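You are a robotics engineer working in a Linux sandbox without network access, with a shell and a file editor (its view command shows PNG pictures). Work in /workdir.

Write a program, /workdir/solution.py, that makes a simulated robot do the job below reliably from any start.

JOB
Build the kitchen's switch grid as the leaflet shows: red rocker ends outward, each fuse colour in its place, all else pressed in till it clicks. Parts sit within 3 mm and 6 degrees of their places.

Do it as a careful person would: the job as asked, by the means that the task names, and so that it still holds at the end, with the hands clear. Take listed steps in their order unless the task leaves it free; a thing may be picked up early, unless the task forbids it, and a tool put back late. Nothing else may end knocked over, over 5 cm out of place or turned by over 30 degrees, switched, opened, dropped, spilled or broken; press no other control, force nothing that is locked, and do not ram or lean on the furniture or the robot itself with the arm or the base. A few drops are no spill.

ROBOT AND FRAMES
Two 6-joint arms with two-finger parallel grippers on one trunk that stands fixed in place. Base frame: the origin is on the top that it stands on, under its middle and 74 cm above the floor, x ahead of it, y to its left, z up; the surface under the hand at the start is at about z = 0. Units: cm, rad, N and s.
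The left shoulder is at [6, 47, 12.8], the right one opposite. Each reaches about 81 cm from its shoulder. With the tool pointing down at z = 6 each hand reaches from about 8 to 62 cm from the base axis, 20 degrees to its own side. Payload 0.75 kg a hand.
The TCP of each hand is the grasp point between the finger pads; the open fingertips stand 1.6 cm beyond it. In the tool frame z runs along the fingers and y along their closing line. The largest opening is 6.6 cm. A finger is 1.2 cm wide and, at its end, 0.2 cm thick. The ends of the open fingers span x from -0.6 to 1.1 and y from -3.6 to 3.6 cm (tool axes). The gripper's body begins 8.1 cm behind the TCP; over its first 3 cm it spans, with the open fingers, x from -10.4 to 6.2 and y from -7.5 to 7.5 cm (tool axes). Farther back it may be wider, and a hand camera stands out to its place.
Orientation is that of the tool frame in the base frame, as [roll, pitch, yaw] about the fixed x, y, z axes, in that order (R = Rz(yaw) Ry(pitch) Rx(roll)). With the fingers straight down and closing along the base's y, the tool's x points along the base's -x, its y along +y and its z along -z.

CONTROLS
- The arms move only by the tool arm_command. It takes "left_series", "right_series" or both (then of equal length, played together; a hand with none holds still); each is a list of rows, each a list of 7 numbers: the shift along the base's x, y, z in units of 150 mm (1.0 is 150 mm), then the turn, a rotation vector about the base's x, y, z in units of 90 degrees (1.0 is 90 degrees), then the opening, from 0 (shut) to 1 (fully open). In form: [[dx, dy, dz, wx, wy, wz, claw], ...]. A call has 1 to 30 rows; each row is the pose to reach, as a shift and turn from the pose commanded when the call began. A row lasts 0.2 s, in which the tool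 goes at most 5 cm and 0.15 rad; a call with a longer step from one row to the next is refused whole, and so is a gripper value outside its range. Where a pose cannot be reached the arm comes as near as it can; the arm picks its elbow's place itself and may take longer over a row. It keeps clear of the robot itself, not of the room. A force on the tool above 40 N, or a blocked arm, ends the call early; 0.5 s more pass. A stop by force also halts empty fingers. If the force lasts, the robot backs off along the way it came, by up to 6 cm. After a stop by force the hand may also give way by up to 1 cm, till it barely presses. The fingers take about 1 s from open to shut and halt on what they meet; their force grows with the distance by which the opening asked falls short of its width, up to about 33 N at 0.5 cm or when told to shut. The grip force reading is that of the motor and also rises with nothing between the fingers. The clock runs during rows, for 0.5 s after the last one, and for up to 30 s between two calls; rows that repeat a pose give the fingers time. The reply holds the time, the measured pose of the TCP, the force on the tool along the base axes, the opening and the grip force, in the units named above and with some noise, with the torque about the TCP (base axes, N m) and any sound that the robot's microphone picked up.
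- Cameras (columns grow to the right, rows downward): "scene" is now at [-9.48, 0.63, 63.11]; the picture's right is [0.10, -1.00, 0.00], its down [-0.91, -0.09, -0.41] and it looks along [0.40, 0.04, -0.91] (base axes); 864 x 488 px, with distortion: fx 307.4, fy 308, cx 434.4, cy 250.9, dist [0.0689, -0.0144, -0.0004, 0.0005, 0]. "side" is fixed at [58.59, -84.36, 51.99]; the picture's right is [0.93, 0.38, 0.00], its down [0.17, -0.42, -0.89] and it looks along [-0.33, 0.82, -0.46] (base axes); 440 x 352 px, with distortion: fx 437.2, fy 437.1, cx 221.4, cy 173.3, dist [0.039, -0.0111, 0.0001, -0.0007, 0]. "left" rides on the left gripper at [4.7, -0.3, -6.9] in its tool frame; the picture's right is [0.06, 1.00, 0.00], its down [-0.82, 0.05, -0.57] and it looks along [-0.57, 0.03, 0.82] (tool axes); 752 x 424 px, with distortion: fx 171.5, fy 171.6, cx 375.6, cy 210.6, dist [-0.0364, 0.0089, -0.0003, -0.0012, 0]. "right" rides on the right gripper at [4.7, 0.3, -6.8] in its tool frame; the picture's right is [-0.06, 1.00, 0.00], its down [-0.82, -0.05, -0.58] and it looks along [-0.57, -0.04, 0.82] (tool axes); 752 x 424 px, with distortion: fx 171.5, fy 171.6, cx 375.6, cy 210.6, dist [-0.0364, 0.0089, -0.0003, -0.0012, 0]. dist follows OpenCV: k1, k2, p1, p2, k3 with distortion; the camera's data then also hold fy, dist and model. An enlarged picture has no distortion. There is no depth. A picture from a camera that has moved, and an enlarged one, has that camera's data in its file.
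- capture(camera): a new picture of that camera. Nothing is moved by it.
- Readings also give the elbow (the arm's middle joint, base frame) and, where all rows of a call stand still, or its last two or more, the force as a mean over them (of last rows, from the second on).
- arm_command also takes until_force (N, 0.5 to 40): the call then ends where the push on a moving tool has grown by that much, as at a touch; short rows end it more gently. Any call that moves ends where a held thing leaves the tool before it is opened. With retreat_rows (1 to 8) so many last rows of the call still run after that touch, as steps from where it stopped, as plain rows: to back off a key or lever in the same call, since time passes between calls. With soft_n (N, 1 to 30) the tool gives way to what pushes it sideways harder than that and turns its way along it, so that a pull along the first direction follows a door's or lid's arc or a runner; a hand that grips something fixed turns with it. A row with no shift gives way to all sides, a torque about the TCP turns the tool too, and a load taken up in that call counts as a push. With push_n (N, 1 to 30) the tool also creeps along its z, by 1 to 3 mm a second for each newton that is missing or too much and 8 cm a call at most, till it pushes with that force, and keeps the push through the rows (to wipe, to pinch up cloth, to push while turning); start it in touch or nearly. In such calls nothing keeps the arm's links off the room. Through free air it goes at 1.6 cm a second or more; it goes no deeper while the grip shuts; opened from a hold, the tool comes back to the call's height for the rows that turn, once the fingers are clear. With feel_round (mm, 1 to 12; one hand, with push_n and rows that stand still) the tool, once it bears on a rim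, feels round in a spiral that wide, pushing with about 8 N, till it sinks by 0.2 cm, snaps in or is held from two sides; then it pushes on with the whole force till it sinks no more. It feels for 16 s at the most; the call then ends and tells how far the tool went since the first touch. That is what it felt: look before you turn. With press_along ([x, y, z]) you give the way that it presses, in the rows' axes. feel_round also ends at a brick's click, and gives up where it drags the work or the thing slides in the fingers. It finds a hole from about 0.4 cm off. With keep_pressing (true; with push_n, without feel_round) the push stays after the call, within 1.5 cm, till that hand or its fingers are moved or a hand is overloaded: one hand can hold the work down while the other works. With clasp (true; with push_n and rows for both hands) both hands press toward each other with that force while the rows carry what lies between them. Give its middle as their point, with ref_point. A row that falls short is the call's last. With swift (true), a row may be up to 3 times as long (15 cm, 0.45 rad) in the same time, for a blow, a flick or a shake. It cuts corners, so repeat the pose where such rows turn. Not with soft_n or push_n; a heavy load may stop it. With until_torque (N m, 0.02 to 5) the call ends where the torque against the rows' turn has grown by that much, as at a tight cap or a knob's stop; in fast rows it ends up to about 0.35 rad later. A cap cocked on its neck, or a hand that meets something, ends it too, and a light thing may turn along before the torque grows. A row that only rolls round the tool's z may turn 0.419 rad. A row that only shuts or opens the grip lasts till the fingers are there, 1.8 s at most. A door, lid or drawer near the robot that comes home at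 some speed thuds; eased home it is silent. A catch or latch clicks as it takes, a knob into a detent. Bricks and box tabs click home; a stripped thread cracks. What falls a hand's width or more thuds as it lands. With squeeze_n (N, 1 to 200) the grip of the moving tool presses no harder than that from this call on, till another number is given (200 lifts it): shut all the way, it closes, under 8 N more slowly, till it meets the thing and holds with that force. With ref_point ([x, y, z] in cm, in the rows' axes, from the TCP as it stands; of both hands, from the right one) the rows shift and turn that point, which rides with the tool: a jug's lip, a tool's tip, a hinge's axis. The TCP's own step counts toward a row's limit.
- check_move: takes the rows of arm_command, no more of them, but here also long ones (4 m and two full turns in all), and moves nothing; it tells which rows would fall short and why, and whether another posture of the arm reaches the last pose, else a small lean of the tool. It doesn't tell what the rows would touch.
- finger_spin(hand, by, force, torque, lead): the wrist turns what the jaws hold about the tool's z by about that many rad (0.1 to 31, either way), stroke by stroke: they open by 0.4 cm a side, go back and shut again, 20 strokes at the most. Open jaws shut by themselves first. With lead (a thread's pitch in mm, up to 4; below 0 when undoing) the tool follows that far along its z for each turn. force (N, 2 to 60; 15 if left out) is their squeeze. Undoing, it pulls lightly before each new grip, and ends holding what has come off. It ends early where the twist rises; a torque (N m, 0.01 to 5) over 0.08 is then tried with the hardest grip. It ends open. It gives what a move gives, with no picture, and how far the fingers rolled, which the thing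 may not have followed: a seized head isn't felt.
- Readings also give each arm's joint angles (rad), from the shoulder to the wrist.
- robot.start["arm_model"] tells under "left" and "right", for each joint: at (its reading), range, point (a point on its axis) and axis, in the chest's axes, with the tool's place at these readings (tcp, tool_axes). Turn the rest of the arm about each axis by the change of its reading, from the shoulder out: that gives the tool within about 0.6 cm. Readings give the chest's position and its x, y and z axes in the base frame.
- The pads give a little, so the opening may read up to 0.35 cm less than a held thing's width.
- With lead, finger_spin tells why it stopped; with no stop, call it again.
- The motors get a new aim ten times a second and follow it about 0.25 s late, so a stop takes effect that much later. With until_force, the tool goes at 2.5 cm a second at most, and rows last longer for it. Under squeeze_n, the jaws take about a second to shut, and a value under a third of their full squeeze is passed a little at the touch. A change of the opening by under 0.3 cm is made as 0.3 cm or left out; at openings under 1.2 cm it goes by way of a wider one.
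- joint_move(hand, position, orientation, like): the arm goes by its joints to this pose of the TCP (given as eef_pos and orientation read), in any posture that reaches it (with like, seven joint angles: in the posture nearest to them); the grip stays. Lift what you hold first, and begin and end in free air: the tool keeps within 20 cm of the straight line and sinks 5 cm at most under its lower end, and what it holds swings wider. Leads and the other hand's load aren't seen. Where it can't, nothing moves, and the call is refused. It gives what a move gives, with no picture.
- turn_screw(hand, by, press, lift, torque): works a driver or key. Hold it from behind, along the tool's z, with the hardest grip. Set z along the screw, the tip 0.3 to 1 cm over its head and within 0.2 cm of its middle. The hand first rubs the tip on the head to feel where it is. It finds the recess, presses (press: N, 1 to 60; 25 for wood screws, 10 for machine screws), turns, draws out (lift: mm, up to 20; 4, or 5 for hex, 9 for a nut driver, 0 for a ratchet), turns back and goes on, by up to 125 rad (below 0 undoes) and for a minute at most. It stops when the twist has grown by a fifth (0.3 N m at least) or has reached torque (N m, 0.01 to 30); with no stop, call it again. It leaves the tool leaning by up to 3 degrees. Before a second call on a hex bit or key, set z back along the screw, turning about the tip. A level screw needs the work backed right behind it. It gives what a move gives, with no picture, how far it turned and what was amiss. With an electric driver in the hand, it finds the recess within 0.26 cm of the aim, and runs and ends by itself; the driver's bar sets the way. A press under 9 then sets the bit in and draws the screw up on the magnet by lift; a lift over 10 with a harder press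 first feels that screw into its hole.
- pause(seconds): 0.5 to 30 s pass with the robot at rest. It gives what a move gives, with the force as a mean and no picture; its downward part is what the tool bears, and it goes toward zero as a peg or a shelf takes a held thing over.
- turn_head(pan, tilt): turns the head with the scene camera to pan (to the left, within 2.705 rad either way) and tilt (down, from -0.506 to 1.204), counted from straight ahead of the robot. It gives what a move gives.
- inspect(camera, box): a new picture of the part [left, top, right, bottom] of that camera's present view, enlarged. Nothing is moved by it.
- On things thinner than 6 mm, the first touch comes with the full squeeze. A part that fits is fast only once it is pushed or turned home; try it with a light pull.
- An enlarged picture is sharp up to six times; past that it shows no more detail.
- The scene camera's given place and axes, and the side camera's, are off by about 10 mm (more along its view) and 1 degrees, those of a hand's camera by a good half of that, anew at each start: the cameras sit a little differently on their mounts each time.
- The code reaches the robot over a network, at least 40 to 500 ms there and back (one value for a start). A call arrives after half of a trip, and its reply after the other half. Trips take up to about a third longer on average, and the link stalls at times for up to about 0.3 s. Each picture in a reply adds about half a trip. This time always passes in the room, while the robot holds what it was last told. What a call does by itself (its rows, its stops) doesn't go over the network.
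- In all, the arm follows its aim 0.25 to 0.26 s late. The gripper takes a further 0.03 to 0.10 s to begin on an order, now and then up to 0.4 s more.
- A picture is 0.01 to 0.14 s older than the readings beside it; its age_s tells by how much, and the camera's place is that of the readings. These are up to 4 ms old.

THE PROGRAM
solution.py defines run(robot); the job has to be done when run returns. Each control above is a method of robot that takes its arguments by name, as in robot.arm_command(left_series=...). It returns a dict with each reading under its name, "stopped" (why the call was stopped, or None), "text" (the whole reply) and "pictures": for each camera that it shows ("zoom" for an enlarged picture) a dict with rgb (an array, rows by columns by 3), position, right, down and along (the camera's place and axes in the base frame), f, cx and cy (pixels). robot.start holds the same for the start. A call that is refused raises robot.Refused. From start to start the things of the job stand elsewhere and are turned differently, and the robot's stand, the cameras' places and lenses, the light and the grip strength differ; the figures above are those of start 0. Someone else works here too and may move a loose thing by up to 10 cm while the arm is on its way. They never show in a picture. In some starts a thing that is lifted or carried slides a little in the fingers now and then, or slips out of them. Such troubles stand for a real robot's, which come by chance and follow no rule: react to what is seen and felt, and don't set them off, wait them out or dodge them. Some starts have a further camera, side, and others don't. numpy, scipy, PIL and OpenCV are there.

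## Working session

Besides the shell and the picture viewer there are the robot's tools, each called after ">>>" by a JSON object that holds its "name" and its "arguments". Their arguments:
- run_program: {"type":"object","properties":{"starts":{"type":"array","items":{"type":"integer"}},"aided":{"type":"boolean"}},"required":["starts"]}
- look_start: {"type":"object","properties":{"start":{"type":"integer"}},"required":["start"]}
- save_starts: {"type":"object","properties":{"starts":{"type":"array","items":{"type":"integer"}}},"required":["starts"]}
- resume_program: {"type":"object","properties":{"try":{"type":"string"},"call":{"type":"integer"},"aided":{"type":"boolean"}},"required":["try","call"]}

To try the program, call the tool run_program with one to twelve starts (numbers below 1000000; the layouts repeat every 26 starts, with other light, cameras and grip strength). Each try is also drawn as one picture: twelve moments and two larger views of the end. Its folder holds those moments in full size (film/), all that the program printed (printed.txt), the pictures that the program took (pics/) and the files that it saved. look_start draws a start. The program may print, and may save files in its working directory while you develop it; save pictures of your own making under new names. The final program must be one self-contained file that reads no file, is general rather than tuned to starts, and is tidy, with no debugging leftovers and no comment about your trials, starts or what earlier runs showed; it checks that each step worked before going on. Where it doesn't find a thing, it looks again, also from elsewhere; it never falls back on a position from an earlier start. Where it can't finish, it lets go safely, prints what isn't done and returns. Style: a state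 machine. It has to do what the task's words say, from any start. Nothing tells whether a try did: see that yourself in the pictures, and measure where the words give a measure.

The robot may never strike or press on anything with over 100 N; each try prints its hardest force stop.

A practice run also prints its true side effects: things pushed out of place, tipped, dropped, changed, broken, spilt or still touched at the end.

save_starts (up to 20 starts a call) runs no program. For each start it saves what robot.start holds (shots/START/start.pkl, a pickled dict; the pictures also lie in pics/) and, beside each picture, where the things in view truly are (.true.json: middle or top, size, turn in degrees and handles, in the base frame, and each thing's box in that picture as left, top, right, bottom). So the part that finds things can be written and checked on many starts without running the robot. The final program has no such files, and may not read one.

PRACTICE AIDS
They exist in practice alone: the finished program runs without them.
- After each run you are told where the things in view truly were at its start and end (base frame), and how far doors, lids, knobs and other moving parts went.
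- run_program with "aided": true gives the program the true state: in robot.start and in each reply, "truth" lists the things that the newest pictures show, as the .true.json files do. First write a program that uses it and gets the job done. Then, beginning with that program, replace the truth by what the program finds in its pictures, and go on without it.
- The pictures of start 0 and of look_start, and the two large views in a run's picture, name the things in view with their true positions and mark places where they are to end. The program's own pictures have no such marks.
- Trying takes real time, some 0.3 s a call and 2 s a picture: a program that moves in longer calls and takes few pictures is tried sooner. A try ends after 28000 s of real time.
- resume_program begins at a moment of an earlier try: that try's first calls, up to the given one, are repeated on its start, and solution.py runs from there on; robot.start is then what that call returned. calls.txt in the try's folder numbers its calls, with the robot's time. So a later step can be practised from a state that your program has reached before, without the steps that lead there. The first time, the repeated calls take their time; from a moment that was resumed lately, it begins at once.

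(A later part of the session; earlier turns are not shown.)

```bash
cd /workdir; cat src/g_world.py
```

```text
# ---------------------------------------------------------------- what is known about the table

STEEP = 0.64    # the sine of the least angle from which a part's pose is seen well


class Relief:
    """The height of everything over the table, on a fine grid."""

    STEP, CORNER, SIZE = 0.125, np.array([-20.0, -80.0]), (800, 1280)

    def __init__(self, placed, under=0):
        self.heights = np.zeros(self.SIZE, np.float32)
        solids = [apply(T, solid.corners) for shape, T in placed for solid in shape.solids]
        for corners in sorted(solids, key=lambda c: c[:, 2].max()):
            cells = ((corners[:, :2] - self.CORNER) / self.STEP * 16).astype(np.int32)[:, ::-1].copy()
            cv2.fillConvexPoly(self.heights, cv2.convexHull(cells), float(corners[:, 2].max()), shift=4)
        self.heights = np.maximum(self.heights, under)
        self.grown = {0: self.heights}

    def at(self, points, margin=0):
        """The greatest height within a margin of the points, or for a negative margin the least."""
        if margin not in self.grown:
            width = 2 * int(round(abs(margin) / self.STEP)) + 1
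            kernel = cv2.getStructuringElement(cv2.MORPH_ELLIPSE if width < 16 else cv2.MORPH_RECT, (width, width))
            self.grown[margin] = (cv2.dilate if margin > 0 else cv2.erode)(self.heights, kernel)
        cells = np.clip(((points[..., :2] - self.CORNER) / self.STEP + 0.5).astype(int), 0, np.array(self.SIZE) - 1)
        return self.grown[margin][cells[..., 0], cells[..., 1]]


def resting_grommet(views, point, others, relief):
    """A grommet's outline hardly shows its lean, so each way in which it could rest there is tried."""
    flat = relief.at(point, 1.6) == relief.at(point, -1.6)
    leans = np.radians((48, 62, 90) if flat else (20, 42, 62, 80, 100, 130, 160))
    stances = [np.eye(3), rot(EX * np.pi), *(rot(EZ * k * np.pi / 7) @ rot(EY * angle) for angle in leans for k in range(14))]
    sightings = []
    for k, R in enumerate(stances):
        T = rested(Thing('grommet', pose(point - R @ SHAPES['grommet'].middle, R)), views[0].T[:3, 3], relief)
        give = 0.003 if k < 2 else 0.04 if flat else 0.1
        sightings.append(Sighting(views, 'grommet', T, others, 0.5, (0.6, 0.6, 0.01 if flat else 0.08, give, give, 0.15)))
    return max(sightings, key=lambda s: s.cover.gain + 0.03 * s.fit.support * s.fit.count + 0.15 * (lean(s.T) < 0.05))


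def alike(thing, T):
    """Of the poses in which a thing looks the same, the one that is turned most like T."""
    if thing.kind == 'grommet' and 0.15 < lean(thing.T) < 3.0:
        T = pose(R=np.array([np.cross(side := unit(np.cross(EZ, thing.T[:3, 2])), thing.T[:3, 2]), side, thing.T[:3, 2]]).T)
    ways = {'switch': 1, 'grommet': 180}.get(thing.kind, 2)
    return max((thing.T @ turn(EZ, 2 * np.pi * k / ways) for k in range(ways)), key=lambda U: (U[:3, :3] * T[:3, :3]).sum())


class World:
    """The things on the table, in the frame of the levelled scene camera."""

    # Height, middle of the search, and the turns that look different from afar.
    LARGE = {'housing': (0, (30, 0), (0, 90)), 'switch board': (0, (32, 27), (-106, -73)),
             'fuse board': (0, (32, -25), (-106, -73)), 'frame': (2.9, (36, 27), (0, 90)), 'plate': (2.7, (36, -25), (0, 90))}
    TILES = list(itertools.product((17.0, 41.0), (-34.0, 0.0, 34.0)))

    def __init__(self, robot, arms):
        self.robot, self.whole = robot, robot.start['pictures']['scene']
        self.cast = colour_cast(self.whole['rgb'])
        self.large, self.loose, self.steps = {}, [], leaflet()
        self.camera = self.barred = self.backdrop = None
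        self.stands, self.misses, self.fumbles = [], [], []
        self.robot_parts = [(ARM_BASE, pose((*arm.chain.shoulder[:2], 0))) for arm in arms] + [(MAST, np.eye(4))]

    @property
    def housing(self):
        return self.large['housing']

    def seats(self, filled):
        return [seat for step in self.steps for seat in step if seat.filled == filled]

    def open_seats(self):
        """The empty seats of the first step that is not finished."""
        return next(filter(None, ([seat for seat in step if not seat.filled] for step in self.steps)), [])

    def seated(self):
        return [Thing(seat.kind, self.housing.T @ seat.poses[0]) for seat in self.seats(True)]

    def landmarks(self):
        return [*self.large.values(), *self.seated()]

    def scenery(self):
        """The landmarks as they look from above."""
        framed = any(seat.kind == 'frame' for seat in self.seats(True))
        return self.landmarks() + [(GLOOM, self.housing.T)] * framed

    def remove(self, thing):
        self.loose = [other for other in self.loose if other is not thing]
        self.large = {kind: other for kind, other in self.large.items() if other is not thing}

    def add(self, thing):
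        if thing.kind in self.LARGE:
            self.large[thing.kind] = thing
        else:
            self.loose.append(thing)

    def fill(self, seat):
        seat.filled = True
        self.loose, self.misses = [part for part in self.loose if self.wanted(kin_of(part.kind))], []

    def wanted(self, kinds):
        return sum(seat.kind in kinds for seat in self.seats(False))

    def possible(self, kind):
        """What a part may be that was taken for this kind, which comes last."""
        return [other for other in kin_of(kind) if other != kind and self.wanted([other])] + [kind]

    def parts_of(self, kinds):
        return [part for part in [*self.loose, *self.large.values()] if part.kind in kinds]

    def candidates(self):
        """The parts that may go in next; if there is none, one that may have been taken for another kind."""
        kinds = [seat.kind for seat in self.open_seats()]
        if not self.parts_of(kinds):
            for part in [part for part in self.parts_of(kin_of(kinds[0])) if not part.sure][-1:]:
                part.kind = kinds[0]
        return sorted(self.parts_of(kinds), key=lambda part: lean(part.T))

    def complete(self):
        """Tells whether all parts of the kin that is due are known."""
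        kinds = kin_of(self.open_seats()[0].kind)
        return len(self.parts_of(kinds)) >= self.wanted(kinds) and bool(self.candidates())

    def on_housing(self, part):
        return np.abs(apply(inv(self.housing.T), part.middle)[:2]).max() < 7.5

    def doubts(self, part):
        return part.failures > 0 or self.on_housing(part)

    def shunned(self, tips):
        """For each tip pose a cost for being like one in which a move or a grip has failed."""
        cost = np.zeros(len(tips))
        for T in self.fumbles:
            near = np.linalg.norm(tips[:, :3, 3] - T[:3, 3], axis=1) < 3.5
            cost += near * np.maximum((tips[:, :3, :3] * T[:3, :3]).sum((1, 2)) - 2.85, 0) * 20
        return cost

    def relief(self, without=None):
        things = [thing for thing in [*self.landmarks(), *self.loose] if thing is not without]
        return Relief(things + self.stands + self.robot_parts, self.backdrop)

    def scene_view(self, point=None, f=1150):
        direction = EZ if point is None else apply(inv(self.camera), point)
        picture = enlarge(self.robot, 'scene', self.whole, direction, f)
        if self.camera is None:
            self.camera = camera_pose(picture)
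        return View(picture, self.camera, self.cast)

    def find_large(self, view, kind, others=()):
        """The best fit of a large thing near its usual place, turned the way that its key or windows show."""
        height, middle, turns = self.LARGE[kind]
        shape, fits = SHAPES[kind], []
        for guess in find_level_thing(view, [(shape, np.eye(4))], height, np.radians(np.arange(*turns, 4)), np.array(middle), 17)[:2]:
            for quarter in range(1 if 'board' in kind else 4):
                T = guess @ turn(EZ, quarter * np.pi / 2)
                spread = (2, 2, 0.3 if self.large else 2, 0.02, 0.02, 0.1)
                fit = Fit([view], [(shape, T)], T, others, (12, 8, 5, 3, 2, 2), spread, 600)
                cover = Cover([view], Thing(kind, fit.T), others, 110)
                fits.append((fit.support + 0.3 * (cover.share(GOLD) + cover.share(HOLE)), fit))
        return max(fits, key=lambda entry: entry[0])[1]

    def level_camera(self, sightings):
        """Corrects the scene camera so that the large things, given as (thing, fit) pairs, lie level at their heights."""
        pivot = pose((30, 0, 0))
        information, pull = np.diag([1e6, 1e6, 0.3, 3e3, 3e3, 1e6]), np.zeros(6)
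        for thing, fit in sightings:
            flat = level(*fit.T[:2, 3], self.LARGE[thing.kind][0], heading(fit.T))
            weight = np.linalg.inv(np.linalg.inv(fit.information + np.eye(6) * 1e-3)[2:5, 2:5] + np.diag([0.04, 0.003, 0.003]) ** 2)
            H = np.block([[np.eye(3), np.cross(np.eye(3), fit.T[:3, 3] - pivot[:3, 3]).T], [np.zeros((3, 3)), np.eye(3)]])[2:5]
            information, pull = information + H.T @ weight @ H, pull + H.T @ weight @ offset(flat, fit.T)[2:5]
        correction = nudged(pivot, np.linalg.solve(information, pull)) @ inv(pivot)
        self.camera = correction @ self.camera
        for thing, fit in sightings:
            thing.T = correction @ fit.T

    def lay_flat(self, view, thing):
        T = level(*thing.T[:2, 3], self.LARGE[thing.kind][0], heading(thing.T))
        others = [other for other in self.landmarks() if other is not thing]
        fit = Fit([view], [(thing.shape, T)], T, others, (6, 4, 2, 2), (1, 1, 0.002, 1e-4, 1e-4, 0.1))
        thing.T = fit.T
        return fit.support

    def map_table(self):
        """Finds the boards, housing, frame and plate, and levels the scene camera by them."""
        self.camera, self.large = None, {}
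        view = self.scene_view(f=640)
        for kind in self.LARGE:
            view.T = self.camera
            fit = self.find_large(view, kind, self.landmarks())
            if fit.support < 0.15:
                raise Trouble(f'the {kind} is not to be seen')
            self.large[kind] = Thing(kind, fit.T)
            if kind == 'housing':
                self.level_camera([(self.housing, fit)])
        groups = [('switch board', 'frame'), ('housing',), ('fuse board', 'plate')]
        views = [self.scene_view(self.large[group[0]].middle + (2, 0, 0), 1250) for group in groups]
        pairs = [(view, self.large[kind]) for view, group in zip(views, groups) for kind in group]
        for reaches in ((10, 6, 3, 2), (3, 2)):
            sightings = []
            for view, thing in pairs:
                view.T = self.camera
                others = [other for other in self.landmarks() if other is not thing]
                sightings.append((thing, Fit([view], [thing], thing.T, others, reaches, (1, 1, 1, 0.02, 0.02, 0.05))))
            self.level_camera(sightings)
        for view, thing in pairs:
            view.T = self.camera
            support = self.lay_flat(view, thing)
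            print(thing.kind, thing.T[:3, 3].round(2), np.degrees(heading(thing.T)).round(1), round(support, 2))  # dev
        self.stands = [(STAND, raised(self.large[kind].T, -self.LARGE[kind][0])) for kind in ('frame', 'plate')]

    def follow(self, thing):
        """Finds a large thing again, with all that is in it, near where it was; only the housing is sure to be level."""
        standing_level = thing is self.housing
        own = [(part.shape, inv(thing.T) @ part.T) for part in [thing, *(self.seated() if standing_level else [])]]
        others = [other for other in (self.large.values() if standing_level else self.landmarks()) if other is not thing]
        spread = (2, 2, 0.002, 1e-4, 1e-4, 0.1) if standing_level else (2, 2, 2, 0.15, 0.15, 0.1)
        view = self.scene_view(thing.middle, 1000)

        def fitted(T):
            return Fit([view], [(shape, T @ U) for shape, U in own], T, others, (14, 9, 5, 3, 2, 2), spread, 600)

        def rating(fit):
            cover = Cover([view], Thing(thing.kind, fit.T), others, 110)
            return fit.support + 0.2 * (cover.share(GOLD) + cover.share(HOLE))

        fit = fitted(thing.T)
        if fit.support < 0.38:
            yaws = heading(thing.T) + np.radians(np.arange(-45, 46, 5))
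            guesses = [T for height in ((0,) if standing_level else (2.0, 6.0))
                       for T in find_level_thing(view, own, height, yaws, thing.T[:2, 3], 13)[:3]]
            fit = max([fit, *map(fitted, guesses)], key=lambda f: f.support)
            if fit.support < 0.38 and not standing_level:
                leans = [np.r_[0, 0, 0, angle * rot(EZ * k * np.pi / 4) @ EX] for angle in (0.3, 0.6) for k in range(8)]
                fit = max([fit, *(fitted(nudged(T, step)) for T in guesses[::3] for step in leans)], key=lambda f: f.support)
            fit = max([fit, *(fitted(fit.T @ turn(EZ, k * np.pi / 2)) for k in (1, 2, 3))], key=rating)
        print('  follow', thing.kind, offset(fit.T, thing.T).round(2), round(fit.support, 2))  # dev
        dev_picture(view, [(shape, fit.T @ U) for shape, U in own], others, 'follow')  # dev
        distance, angle = gap(fit.T, thing.T)
        if fit.support > 0.25 and (standing_level or distance + 7 * angle > 0.4):
            thing.T = fit.T
        return fit.support > 0.25

    def map_surroundings(self):
        """Bars what is not table top, and takes what is barred behind the boards as rising steeply."""
        view = self.scene_view(f=400)
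        cells = np.stack(np.meshgrid(*(np.arange(n // 4) for n in Relief.SIZE), [0], indexing='ij'), -1)[:, :, 0]
        points = cells * 4 * Relief.STEP + (*Relief.CORNER, 0)
        pixels = view.pixels(points)
        tones = view.tones(view.colours(pixels))
        table = (cv2.blur(np.maximum(likeness(tones, MAT), likeness(tones, WOOD)), (3, 3)) > 0.4) & view.shows(pixels)
        table |= cv2.dilate(cv2.remap(view.expected(self.landmarks()), pixels.astype(np.float32), None, cv2.INTER_NEAREST), None) != MAT
        count, labels = cv2.connectedComponents(table.astype(np.uint8))
        table = labels == 1 + np.bincount(labels.ravel(), minlength=count)[1:].argmax()
        barred = cv2.morphologyEx((~table).astype(np.uint8), cv2.MORPH_OPEN, cv2.getStructuringElement(cv2.MORPH_ELLIPSE, (17, 17)))
        depth = cv2.distanceTransform(barred, cv2.DIST_L2, 3) * 4 * Relief.STEP
        behind = barred * (points[..., 0] > 40) * (points[..., 1] > -24) * np.clip(2 * depth, 9, 30)
        self.barred, self.backdrop = (np.kron(grid, np.ones((4, 4))).astype(np.float32) for grid in (barred, behind))

    def parts_in(self, view, kinds, middle, half, thorough=False):
        """Sightings of parts within a rectangle of the table, each set down on what is under it."""
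        kinds, others = [kind for kind in kinds if self.wanted([kind]) and kind not in self.LARGE], self.scenery()
        eye, relief, barred = view.T[:3, 3], Relief(others), Relief(self.robot_parts, self.barred)

        def on_table(points):
            return barred.at(points + (points - eye) * points[..., 2:] / (eye[2] - points[..., 2:]), 0.5) == 0

        axes = [np.arange(m - h, m + h, 0.33) for m, h in zip(middle, half)]
        points = np.stack(np.meshgrid(*axes, [0.0]), -1).reshape(-1, 3)
        points[:, 2] = relief.at(points) + 1.3
        sightings = [s for s in find_parts(view, kinds, points[on_table(points)], others, relief, thorough=thorough)
                     if on_table(s.middle) and not any(coincide(s, part) for part in self.seated())]
        grommets = [resting_grommet([view], s.middle, others, relief) for s in distinct([s for s in sightings if s.kind == 'grommet'])]
        sightings = distinct(grommets + [s for s in sightings if s.kind != 'grommet'])
        for sighting in sightings:
            sighting.T = rested(sighting, eye, relief)
            sighting.T = alike(sighting, sighting.T)
        return sightings

    def adopt(self, sightings):
        """Keeps the loose parts that are sure, and adds the best sightings, old or new, till each kin has as many as are wanted."""
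        kept = [part for part in self.loose if part.sure or not isinstance(part, Sighting)]
        taken = self.misses + [part.middle for part in kept]
        fresh = [s for s in distinct(sightings + [part for part in self.loose if part not in kept])
                 if all(np.linalg.norm(s.middle - point) > 1.3 for point in taken)]
        parts = kept + sorted(fresh, key=lambda s: 2 * s.cover.spill - s.quality - s.fit.support)
        self.loose = [part for kinds in KINS for part in [part for part in parts if part.kind in kinds][:self.wanted(kinds)]]
        for s in self.loose:  # dev
            print('  %-10s' % s.kind, s.middle.round(1), 'tilt %3d' % np.degrees(lean(s.T)), 'q%.2f sup%.2f' % (s.quality, s.fit.support) if s in fresh else 'kept')  # dev

    def survey(self):
        """Finds anew the loose parts that are still wanted."""
        sightings = [s for middle in self.TILES for s in self.parts_in(self.scene_view((*middle, 1), 1350), SHAPES, middle, (13, 18))]
        self.loose = [part for part in self.loose if part.sure]
        self.adopt(sightings)

    def examine(self, views, part):
        """Corrects a part's pose, and its kind, from close views; tells whether they show it well."""
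        others = [thing for thing in [*self.scenery(), *self.loose] if thing is not part]
        eye, kinds, relief = views[0].T[:3, 3], self.possible(part.kind), Relief(self.landmarks())
        if part.kind in self.LARGE:
            return examine_large(views, part, others)
        if part.looks > (unit(eye - part.middle)[2] > STEEP):
            return glance(views[0], part, others)
        best = identified(views, kinds, sighting_near(views, kinds, part, others, relief), others, part)
        resting = rested(best, eye, relief)
        rise = resting[2, 3] - best.T[2, 3]
        print('    examine', len(views), best.kind, 'q%.2f sup%.2f spill%.2f tilt %d' % (best.quality, best.fit.support, best.cover.spill, np.degrees(lean(best.T))), best.spread is ON_TABLE, 'rise %.2f' % rise, (offset(alike(best, part.T), part.T) * (10, 10, 10, 57, 57, 57)).round(1))  # dev
        dev_picture(views[-1], [best], others, 'examine')  # dev
        if len(views) == 1:
            good, best.T = best.plausible and -0.4 < rise < 1.2, resting
        else:
            each = [Sighting([view], best.kind, best.T, others, 0.15, (0.07, 0.07, 0.07, 0.02, 0.02, 0.02)) for view in views]
            good = rise < 0.8 and sum(s.quality > 0.4 and s.fit.support > 0.18 for s in each) > 1
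            print('    each', [(round(float(s.quality), 2), round(s.fit.support, 2)) for s in each])  # dev
        if good:
            part.kind, part.T, part.sure, part.looks = best.kind, alike(best, part.T), best.sure, len(views)
        return good

    def orient(self, arm, view, things, play=np.zeros((6, 6))):
        """Improves an arm's calibration from some things in its camera's view, which may be off by a common nudge.

        play is that nudge's covariance. Returns the motion to where the things are seen, or None if they are not."""
        told, view.riders = arm.calibration.tip(view.q) @ arm.mount, arm.in_view()
        carry = np.block([[np.eye(3), np.cross(np.eye(3), told[:3, 3] - self.housing.middle).T], [np.zeros((3, 3)), np.eye(3)]])
        play = carry @ play @ carry.T
        doubt = arm.calibration.doubt(view.q, told[:3, 3]) + np.diag([0.05, 0.05, 0.05, 0.002, 0.002, 0.002]) ** 2
        blur, wide = (view.f * (np.trace(C[3:, 3:]) ** 0.5 + np.trace(C[:3, :3]) ** 0.5 / told[2, 3]) for C in (doubt, doubt + play))
        others = [*self.loose, *(thing for thing in self.landmarks() if not any(thing.kind == own.kind for own in things))]
        prior, chance, best = np.linalg.inv(9 * doubt + play), np.random.default_rng(0), None
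        most = 2500 if play.any() and arm.held and arm.held.kind in self.LARGE else 500
        for attempt in range(16 if blur > 24 else 6 if play.any() else 3):
            view.T = nudged(told, chance.multivariate_normal(np.zeros(6), doubt + play) * (attempt > 0))
            reach = int(np.clip(wide if attempt else blur, 7, 24))
            fit = Fit([view], things, view.T, others, (reach, reach * 2 // 3, reach // 3 + 2, 3, 2, 2), prior, most)
            if best is None or fit.support > best[0].support:
                best = fit, view.T @ inv(fit.T) @ view.T
            if fit.support > 0.4 or (fit.count < 25 and blur < 24):
                break
        fit, seen = best
        print('    orient', arm.hand, 'housing' if play.any() else '', 'blur %d tries %d sup %.2f n %d' % (blur, attempt, fit.support, fit.count), (offset(seen, told) * (10, 10, 10, 1e3, 1e3, 1e3)).round(1))  # dev
        view.T = told
        if fit.support < 0.25 or fit.count < (50 if play.any() else 80):
            return None
        arm.calibration.learn(view.q, arm.mount, seen, np.linalg.solve(np.eye(6) + fit.information @ play, fit.information))
        view.T = arm.calibration.tip(view.q) @ arm.mount
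        return view.T @ inv(nudged(told, np.linalg.solve(fit.information + prior, fit.information @ offset(seen, told))))


def sighting_near(views, kinds, part, others, relief):
    """The best fit of a part at about its place: as it was known, unless the views show it otherwise."""
    kinds = [kind for kind in kinds if family_of(kind) == family_of(part.kind)]
    points = part.middle + np.c_[square_grid(16, 0.33).reshape(-1, 2), np.zeros(256)]
    found = [s for view in views for s in find_parts(view, kinds, points, others, relief, 1, 4, True)]
    if len(views) > 1:
        found = [best_sighting(views, kinds, [shifted(s.T, depth * unit(s.middle - s.eye)) for depth in (-1.2, -0.6, 0, 0.6, 1.2)],
                               [], others, relief) for s in found]
    known = best_sighting(views, kinds, [part.T], [], others, relief)
    best = finest([known, *found])
    best = known if known.score > 0.95 * best.score else best
    if part.kind == 'grommet':
        return finest([resting_grommet(views, best.middle, others, relief), best][:len(views)])
    return best


def examine_large(views, part, others):
    """Fits the frame or the plate, also one window further to each side, where it would look much the same."""
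    def fitted(T):
        return Fit(views, [(part.shape, T)], T, others, (16, 10, 6, 3, 2, 2), (0.5, 0.5, 0.3, 0.03, 0.03, 0.05))

    first = fitted(part.T)
    fits = [first, *(fitted(first.T @ pose(side * (COLUMNS[1] - COLUMNS[0]) * EX)) for side in (-1, 1))]
    fit = max(fits, key=lambda f: f.support + Cover(views, Thing(part.kind, f.T), others, 60).share(part.shape.colours[0]))
    print('    examine', len(views), part.kind, 'sup', np.round([f.support for f in fits], 2), (offset(fit.T, part.T) * (10, 10, 10, 57, 57, 57)).round(1))  # dev
    dev_picture(views[-1], [(part.shape, fit.T)], others, 'examine')  # dev
    seen = fit.support > 0.28 - 0.04 * (len(views) - 1)
    if seen:
        part.T, part.looks = fit.T, max(part.looks, len(views))
    return seen


def glance(view, part, others):
    """Shifts a part that has been measured in better views, only across the line of sight; tells whether it is there."""
    axes = np.kron(np.eye(2), sight_axes(unit(part.middle - view.T[:3, 3])))
    sighting = Sighting([view], part.kind, part.T, others, 0.3, axes @ np.diag(np.power((0.15, 0.1, 0.02, 0.01, 0.01, 0.01), -2.0)) @ axes.T)
    print('    glance', part.kind, 'q%.2f sup%.2f' % (sighting.quality, sighting.fit.support), (offset(sighting.T, part.T) * (10, 10, 10, 57, 57, 57)).round(1))  # dev
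    dev_picture(view, [sighting], others, 'glance')  # dev
    if sighting.plausible:
        part.T = sighting.T
    return sighting.quality > 0.3


def coincide(sighting, part):
    """Tells whether a sighting is only that of a part which is in its seat."""
    aside = np.linalg.norm(np.cross(part.middle - sighting.middle, unit(part.middle - sighting.eye)))
    return sighting.kind in kin_of(part.kind) and aside < 1.0 and lean(sighting.T) < 0.5


def distinct(sightings):
    """The good sightings, without those that lie where a better one does."""
    kept = []
    for sighting in sorted(sightings, key=lambda s: -s.score):
        room = [(sighting.shape.radius + other.shape.radius) * 0.4
                - np.linalg.norm(np.cross(sighting.middle - other.middle, unit(other.middle - other.eye))) for other in kept]
        if sighting.plausible and max(room, default=-1) < 0:
            kept.append(sighting)
    return kept
```

```bash
cd /workdir; cat src/h_plan.py
```

```text
# ---------------------------------------------------------------- planning

DOWN = np.diag([-1.0, 1.0, -1.0])
HOVER = 2.8     # how far behind a grip the hand stops to look
OVERSHOOT = 0.12    # how much deeper than they are aimed the fingers tend to land
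EASY = 3.0      # for a plan that costs less, no better one is sought


def pointing_down(x, y, z, yaw=0.0, slant=0.0):
    return pose((x, y, z), rot(EZ * yaw) @ rot(EY * slant) @ DOWN)


class Grip:
    """The pose of the finger tips in a part's frame; seats tells whether the part can be put in like this."""

    def __init__(self, T, width, room, cost, seats, rough=False):
        self.T, self.width, self.opening = T, width, round(min(width + room, 6.6), 2)
        self.cost, self.seats, self.rough = cost, seats, rough

    def changed(self, T, seats):
        return Grip(T, self.width, self.opening - self.width, 0, self.seats and seats)


def fan(middle, line, width, room, widest, cost=0.0, depths=()):
    """Grips about one closing line: the y axis turned by a rotation vector. Without depths the tips stay over the middle, and the grips can seat the part."""
    grips = []
    for slant, flip in itertools.product(np.radians(np.arange(-widest, widest + 1, 7)), (0, np.pi)):
        R = rot(line) @ rot(EY * slant) @ DOWN @ rot(EZ * flip)
        if not depths:
            grips.append(Grip(pose(middle + R[:, 2] * (0.3, 0.3, 0) + EZ * 0.5 * abs(np.sin(slant)), R),
                              width, room, cost + 5 * slant ** 2 + 1.2 * abs(slant), True))
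        grips += [Grip(pose(middle + depth * R[:, 2], R), width, room, cost + 2 * (depths[0] - depth), False) for depth in depths]
    return grips


@functools.lru_cache(maxsize=None)
def grips_for(kind):
    along, across, upright = 0 * EZ, EZ * np.pi / 2, EX * np.pi / 2
    if kind in ('switch', 'holder'):
        bezel, height = (3.4, 3.8) if kind == 'switch' else (2.55, 3.58)
        return (fan((0, 0, 0.56), along, bezel, min(1.3, 4.4 - bezel), 35) + fan((0, 0, 0.12), along, 4.6, 1.3, 140, 0, (0.75, 0.4))
                + fan((0, 0, 0.75), along, bezel, 1.2, 63, 0.6, (0.25,)) + fan((0, 0, 0.12), across, 2.5, 1.3, 140, 0.5, (0.75,))
                + fan((0, 0, height / 2 - 2.4), upright, height, 1.3, 182, 0.5, (0.6, 0.2)))
    if kind in FUSES:
        return (fan((0, 0, 0.25), along, 2.0, 1.2, 35) + fan((0, 0, 0.25), across, 1.4, 1.1, 21, 0.4)
                + fan((0, 0, 0.5), along, 2.0, 1.2, 140, 0, (0.45, 0.3, 0.15)) + fan((0, 0, 0.5), across, 1.4, 1.2, 140, 0.3, (0.55, 0.3))
                + fan((0, 0, -0.8), upright, 3.6, 1.2, 182, 0.8, (0.35,)))
    if kind == 'grommet':
        lines = np.outer(np.arange(8) * np.pi / 8, EZ)
        return ([grip for line in lines for grip in fan((0, 0, 0.3), line, 2.6, 1.2, 14) + fan((0, 0, 0.45), line, 2.6, 1.2, 182, 0, (0.5, 0.25, 0.05))]
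                + fan((0, 0, 0.15), upright, 1.5, 1.3, 182, 0.5, (0.5,)))
    if kind == 'frame':
        places = [((x, 0), along, 2.1) for x in COLUMNS]
        places += [((x, y), across, 3.3) for x in COLUMNS[1:3] for y in (-4.0, -2.2, 2.2, 4.0)]
        return [grip for place, line, width in places for grip in fan((*place, -0.72), line, width, 1.3, 28, 0.15 * np.hypot(*place))]
    places = [((x, 2.3), across, 3.36) for x in COLUMNS[1:3]] + [((x, 2.3), across, 2.08) for x in (-6.36, 6.36)]
    places += [((x, 6.13), along, 2.54) for x in COLUMNS]
    return [grip for place, line, width in places for grip in fan((*place, -0.4), line, width, 1.2, 28, 0.15 * np.hypot(*place))]


def pinches(part):
    """Rough grips from about above, good only for taking a part out of a tight place."""
    corners, grips = apply(part.T, part.shape.corners), []
    lines = [np.arctan2(axis[1], axis[0]) for axis in part.T[:3, :3].T if abs(axis[2]) < 0.6]
    for line, askew, slant, roll, flip, depth in itertools.product(
            lines, (-0.25, 0, 0.25), (-0.6, -0.3, 0, 0.3, 0.6), (-0.25, 0, 0.25), (0, np.pi), (0.45, 0.1, -0.25)):
        R = rot(EZ * (line + askew - np.pi / 2)) @ rot(EY * slant) @ rot(EX * roll) @ DOWN @ rot(EZ * flip)
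        span = (corners - part.middle) @ R[:, 1]
        T = pose(part.middle + R @ (0, (span.max() + span.min()) / 2, depth), R)
        cost = 3 * (abs(askew) + abs(roll) + 0.45 - depth) + abs(slant)
        grips.append(Grip(inv(part.T) @ T, round(np.ptp(span), 1), 0.8, cost, False, rough=True))
    return grips


@functools.lru_cache(maxsize=None)
def finger_points(opening):
    points = []
    for side, back in itertools.product((-1, 1), (0, 0.35, 0.7, 1.2, 1.8, 2.6, 3.8, 5.2, 6.6)):
        xs = np.linspace(-0.5 - 0.372 * back, 0.5 + 0.19 * back + 0.5 * (back > 6), 3)
        points += [(x, side * (opening / 2 + y), -back) for x in xs for y in (0.107 * back, min(0.17 + 0.473 * back, 2.9))]
    return np.array(points)


# Points on the gripper's rail, its two cameras and the wrist, in the tip frame.
BODY = np.array([(x, y, -back) for x, backs, width in (
    (2.5, (9.2, 12.5), 7.7), (-2.5, (9.2, 12.5), 7.7), (4.9, (8.5,), 1), (6.0, (9.8,), 1), (-4.2, (9.8,), 2.4), (-7.3, (11.5,), 2.4),
    (-10.7, (10.6,), 2.4), (-11.6, (14.5,), 2.4), (4, (15, 18, 22), 3.5), (-4, (18, 22), 3.5))
    for back in backs for y in np.linspace(-width, width, 2 + int(width / 1.6))])
BARE = Relief([])


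def headroom(relief, tips, points, margin):
    """For each tip pose: the least height of some points of the hand over what lies within a margin of them."""
    placed = points @ np.swapaxes(tips[..., :3, :3], -1, -2) + tips[..., None, :3, 3]
    return (placed[..., 2] - relief.at(placed, margin)).min(-1)


def sights(tips, distance):
    """The direction to the hand's camera from a point that lies this far ahead of the tips."""
    return tips[..., :3, :3] @ unit(np.array([4.35, 0, -8.5 - distance]))


def awkwardness(arm, relief, tips, opening, lift, daring=0.0):
    """A cost for each tip pose: infinite where the hand cannot be there or that much higher."""
    cost = np.full(len(tips), np.inf)
    k = np.flatnonzero(arm.can_reach(tips) & arm.can_reach(raised(tips, lift)) & (tips[:, 2, 2] < -0.42))
    k = k[headroom(relief, tips[k], BODY, 1.5 - daring) > 0.9 - daring]
    k = k[headroom(relief, tips[k], finger_points(opening), 0.125 - daring / 4) > 0.02 - daring / 4]
    good = tips[k]
    cost[k] = (0.8 * (headroom(relief, good, finger_points(opening), 0.5) < 0)
               + 0.6 * np.clip(2.5 - headroom(relief, good, BODY, 2.0), 0, 2)
               + 0.4 * ~arm.can_reach(raised(good, lift), 0.08) + 0.3 * ~arm.can_reach(raised(good, lift), 0.2)
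               + 0.03 * arm.calibration.rough_angles(good)[:, 5] ** 2 + 0.5 * (1 + good[:, 2, 2]) + np.abs(good[:, 2, 1]))
    return cost


class Plan:
    """An arm takes a part with a grip, and brings it to a seat or else sets it down; goal is the part's pose there."""

    def __init__(self, cost, arm, part, grip, goal, seat=None):
        self.cost, self.arm, self.part, self.grip, self.goal, self.seat = cost, arm, part, grip, goal, seat


def cheapest(plans):
    return min(filter(None, plans), key=lambda plan: plan.cost, default=None)


class Planner:
    """Finds the easiest way to get a part into a seat, or nearer to that; daring narrows the margins."""

    def __init__(self, world, arms, part, daring=0.0):
        self.world, self.arms, self.part, self.daring = world, arms, part, daring
        self.relief = world.relief(part)
        self.seatings = sorted((way for arm in arms for way in self.ways_in(arm, grips_for(part.kind))), key=lambda plan: plan.cost)

    def burden(self, arm, tips, opening, lift):
        return awkwardness(arm, self.relief, tips, opening, lift, self.daring) + self.world.shunned(tips)

    def costs(self, arm, grips, T, picking):
        """The cost of each grip on the part at this pose, as it is taken there or let go."""
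        cost = np.zeros(len(grips))
        for opening in {grip.opening for grip in grips}:
            k = [k for k, grip in enumerate(grips) if grip.opening == opening]
            tips = T @ np.array([grips[j].T for j in k])
            cost[k] = self.burden(arm, tips, opening if picking else grips[k[0]].width + 0.5, 4.0)
            if picking:
                hovers = backed(tips, HOVER)
                clear = (arm.can_reach(hovers, -0.03) & (headroom(self.relief, hovers, BODY, 1.0) > 0.5)
                         & (headroom(self.relief, hovers, finger_points(opening), 0.5 - self.daring / 2) > 0.3)
                         & (headroom(self.relief, backed(tips, HOVER / 2), finger_points(opening), 0) > 0))
                cost[k] += np.where(clear, 2.5 * np.maximum(STEEP + 0.1 - sights(tips, HOVER)[:, 2], 0), np.inf)
        return cost

    def pickings(self, grips, hovering):
        """The cost of each pair of arm and grip that can take the part where it is."""
        costs = {(arm, grip): cost for arm in self.arms
                 for grip, cost in zip(grips, self.costs(arm, grips, self.part.T, True)) if cost < np.inf}
        for arm, grip in costs if hovering else ():
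            costs[arm, grip] += 0 if arm is hovering and hovers_at(arm, self.part.T @ grip.T) else 1
        return costs

    def ways_in(self, arm, grips):
        grips, ways = [grip for grip in grips if grip.seats], []
        for seat in self.world.seats(False):
            short = seat.depth + 0.3 if seat.kind == 'plate' else 0.05
            for T in self.world.housing.T @ seat.poses if seat.kind == self.part.kind else ():
                costs = zip(grips, self.costs(arm, grips, raised(T, short), False))
                ways += [Plan(cost + grip.cost, arm, self.part, grip, T, seat) for grip, cost in costs if cost < np.inf]
        return ways

    def direct(self, pickings, seatings):
        due = self.world.open_seats()
        return cheapest(Plan(way.cost + pickings[way.arm, way.grip], way.arm, self.part, way.grip, way.goal, way.seat)
                        for way in seatings if (way.arm, way.grip) in pickings and way.seat in due)

    def spots(self):
        """Level, roomy places on the table, with a cost for each."""
        points = np.array(list(itertools.product(np.arange(11, 46, 2.0), np.arange(-42, 43, 2.0), [0.0])))
        points[:, 2] = self.relief.at(points)
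        room = 2.8 if family_of(self.part.kind) == 'module' else 2.0
        flat = (self.relief.at(points, room) - self.relief.at(points, -room) < 0.05) & (points[:, 2] < BOARD_TOP + 0.05)
        flat &= (self.relief.at(points, room + 1.0) < points[:, 2] + 1.3) & (Relief([], self.world.barred).at(points, 4) == 0)
        points = points[flat]
        crowded = sum(self.relief.at(points, room + more) > points[:, 2] + 1.3 for more in (3, 6))
        return points, 0.4 * crowded + 0.01 * np.linalg.norm(points - self.part.middle, axis=1)

    def stance(self, R):
        """The part's pose on a level top at the origin."""
        return pose((0, 0, -(self.part.shape.corners @ R[2]).min()), R)

    def strain(self, R, grips):
        """A cost for each grip on the part in a stance: infinite where the hand would meet the table."""
        tips = self.stance(R) @ np.array([grip.T for grip in grips]).reshape(-1, 4, 4)
        fingers = [headroom(BARE, tip, finger_points(grip.opening), 0) for tip, grip in zip(tips, grips)]
        clear = (np.abs(tips[:, 2, 1]) < 0.4) & (headroom(BARE, tips, BODY, 0) > 0.95 - self.daring) & (np.array(fingers) > 0.05)
        return np.where(clear, 0.5 * (1 + tips[:, 2, 2]) + 2 * np.abs(tips[:, 2, 1]), np.inf)

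    def setting_down(self, pickings, turns, penalty):
        """The easiest way to put the part elsewhere in one of some stances, such that the work can go on from there."""
        options = sorted(((grip.cost + grip.seats + cost + strain, k, arm, grip) for k, R in enumerate(turns)
                          for ((arm, grip), cost), strain in zip(pickings.items(), self.strain(R, [grip for _, grip in pickings]))
                          if strain < np.inf), key=lambda option: option[0])
        places, best = functools.lru_cache(lambda k: self.places(turns[k])), None
        for cost, k, arm, grip in options[:24]:
            if best is None or penalty + cost + places(k)[1].min(initial=np.inf) < best.cost:
                goals, later = places(k)
                total = penalty + cost + later + self.burden(arm, goals @ grip.T, grip.opening, 5.0)
                if total.min(initial=np.inf) < (np.inf if best is None else best.cost):
                    best = Plan(total.min(), arm, self.part, grip, goals[total.argmin()])
        return best

    def places(self, R):
        """Poses of the part in a stance on the table, and the cost of going on from each."""
        points, spot_cost = self.spots()
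        goals = poses(points[:, None], spin(2, np.arange(18) * np.pi / 9)).reshape(-1, 4, 4) @ self.stance(R)
        later = [cost + self.burden(arm, goals @ grip.T, grip.opening, 5.0) for cost, arm, grip in self.sequels(R)]
        cost = np.repeat(spot_cost, 18) + np.min(later, 0, initial=np.inf)
        return goals[cost < np.inf], cost[cost < np.inf]

    def sequels(self, R):
        """A few ways to take the part from a stance and seat it or turn it further up, as (cost, arm, grip)."""
        if R[2, 2] > 0.99:
            costs = {(way.arm, way.grip): way.cost for way in self.seatings[::-1]}
            return sorted(((cost, *pair) for pair, cost in costs.items()), key=lambda way: way[0])[:6]
        grips = grips_for(self.part.kind)
        costs = self.strain(R, grips) + np.min([self.strain(S, grips) for S in self.righted(R)[:2]], 0) + [grip.cost for grip in grips]
        return [(costs[k] + way.cost, arm, grips[k]) for way in self.seatings[:1] for k in np.argsort(costs)[:2] for arm in self.arms]

    def righted(self, R):
        """The stances that come next on the way to standing upright."""
        spins = (0, 8, *range(1, 8), *range(9, 16)) if self.part.kind == 'grommet' else (0, 8)
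        return [np.eye(3)] if R[2, 2] > -0.15 else [rot(EY * np.pi / 2) @ rot(EZ * k * np.pi / 8) for k in spins]

    def detour(self, pickings, plan):
        """Where that is easier than the plan, stands the part up, lays it on its side or only takes it out into the open."""
        T = self.part.T
        for turns, penalty in (([np.eye(3)], 2), (self.righted(T), 6), ([toppled(self.part.kind, T)], 9)):
            if not plan or plan.cost > penalty + 1:
                plan = cheapest([plan, self.setting_down(pickings, turns, penalty)])
        return plan

    def best(self, hovering=None):
        """hovering is the arm that is over the part already, if one is."""
        pickings = self.pickings(grips_for(self.part.kind), hovering)
        plan = self.direct(pickings, self.seatings)
        if self.part.kind in World.LARGE:
            return plan
        plan = self.detour(pickings, plan)
        if not plan or plan.cost > 13:
            pinchings = self.pickings(pinches(self.part), hovering)
            plan = cheapest([plan, self.setting_down(pinchings, [toppled(self.part.kind, self.part.T)], 11)])
        return plan

    def onward(self, arm, grip):
        """The way on for the part, which the arm holds like this."""
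        pickings = {(arm, grip): 0.0}
        plan = self.direct(pickings, self.ways_in(arm, [grip]))
        return plan if plan or self.part.kind in World.LARGE else self.detour(pickings, None)


def hovers_at(arm, goal):
    distance, angle = gap(arm.tip, backed(goal, HOVER))
    return distance < 1.6 and angle < 0.3


def easiest(arms, relief, point, distance, yaws, opening, views=()):
    """An arm and a pose of its tips that points at a point from this distance and from about above.

    The first yaws are liked best, and so are lines of sight that are free and unlike those of some views."""
    turns = np.array([rot(EZ * yaw) @ rot(EY * slant) @ DOWN for yaw in yaws for slant in (0, -0.2, 0.2, -0.4, 0.4, -0.6, 0.6)])
    tips = backed(poses(point, turns), distance)
    lines = sights(tips, distance)
    along = point + lines[:, None] * np.arange(3.5, 10, 0.25)[:, None]
    liking = 2 * np.abs(tips[:, 2, 0]) + 8 * np.maximum(STEEP + 0.15 - lines[:, 2], 0) + 0.02 * np.arange(len(tips))
    liking += 3 * (along[..., 2] < relief.at(along, 0.5)).any(1)
    liking += sum(15 * np.maximum(lines @ unit(view.T[:3, 3] - point) - 0.8, 0) for view in views)
    costs = np.array([awkwardness(arm, relief, raised(tips, 0.9), opening, 2.0, 0.5) + liking for arm in arms])
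    if costs.min() == np.inf:
        return None, None
    row, column = np.unravel_index(costs.argmin(), costs.shape)
    return arms[row], tips[column]


def hand_points(arm):
    """Points on the hand and on what it holds."""
    held = [] if arm.held is None else [apply(arm.held.T, arm.held.shape.edges[0][::5])]
    return np.vstack([finger_points(round(arm.width, 1))[::2], BODY, *held])


def beside(arm, relief, T):
    """A pose of the tips to one side of this one, from which the camera sees past a large thing in the hand."""
    shifts = [(*(T[:2, :2] @ rot(EZ * angle)[:2, 1] * 11), 0.6) for angle in (0, np.pi, 0.6, -0.6, np.pi + 0.6, np.pi - 0.6)]
    tips = poses(T[:3, 3] + shifts, T[:3, :3])
    free = 3 * (headroom(relief, tips, hand_points(arm), 2.5) > 1) + 3 * arm.can_reach(tips) + 0.5 * arm.can_reach(tips, 0.1)
    return tips[np.argmax(free - 0.1 * np.linalg.norm(tips[:, :2, 3] - (T @ arm.held.T)[:2, 3], axis=1))]


def climb(arm, T, height):
    """Tip poses that lead up from a pose to a height: straight up, and aside only where the joints demand it."""
    if height < T[2, 3] + 0.3:
        return []
    steps = np.array([raised(T, rise) for rise in np.linspace(0.3, height - T[2, 3], 30)])
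    straight = list(steps[np.logical_and.accumulate(arm.can_reach(steps, -0.04))][-1:])
    if straight and straight[0][2, 3] > height - 0.01:
        return straight
    outward = unit((T[:3, 3] - arm.chain.shoulder) * (1, 1, 0))
    options = poses(steps[-1, :3, 3] + np.outer(sorted(np.arange(-12, 12.1, 0.5), key=abs), outward), T[:3, :3])
    return straight + list(options[arm.can_reach(options, -0.03)][:1])


def way_to(arm, relief, goal):
    """Tip poses that lead from where the arm is to the goal, high enough over everything."""
    start, points = arm.tip, hand_points(arm)
    for margin, detour, height in itertools.product((1.5, 0.5), ([], [pointing_down(27, 22 * arm.side, 22)]), range(4, 23, 2)):
        up, down = [start, *climb(arm, start, height)], [goal, *climb(arm, goal, height)]
        q = arm.calibration.rough_angles(np.array([up[-1], *detour, down[-1]]))
        tips = np.array([arm.calibration.tip(angles) for a, b in zip(q, q[1:]) for angles in np.linspace(a, b, 30)])
        if headroom(relief, tips, points, margin).min() > 1.7:
            return [*up[1:], *detour, *down[::-1]]
    return [*climb(arm, start, 16), *climb(arm, goal, 16)[::-1], goal]
```

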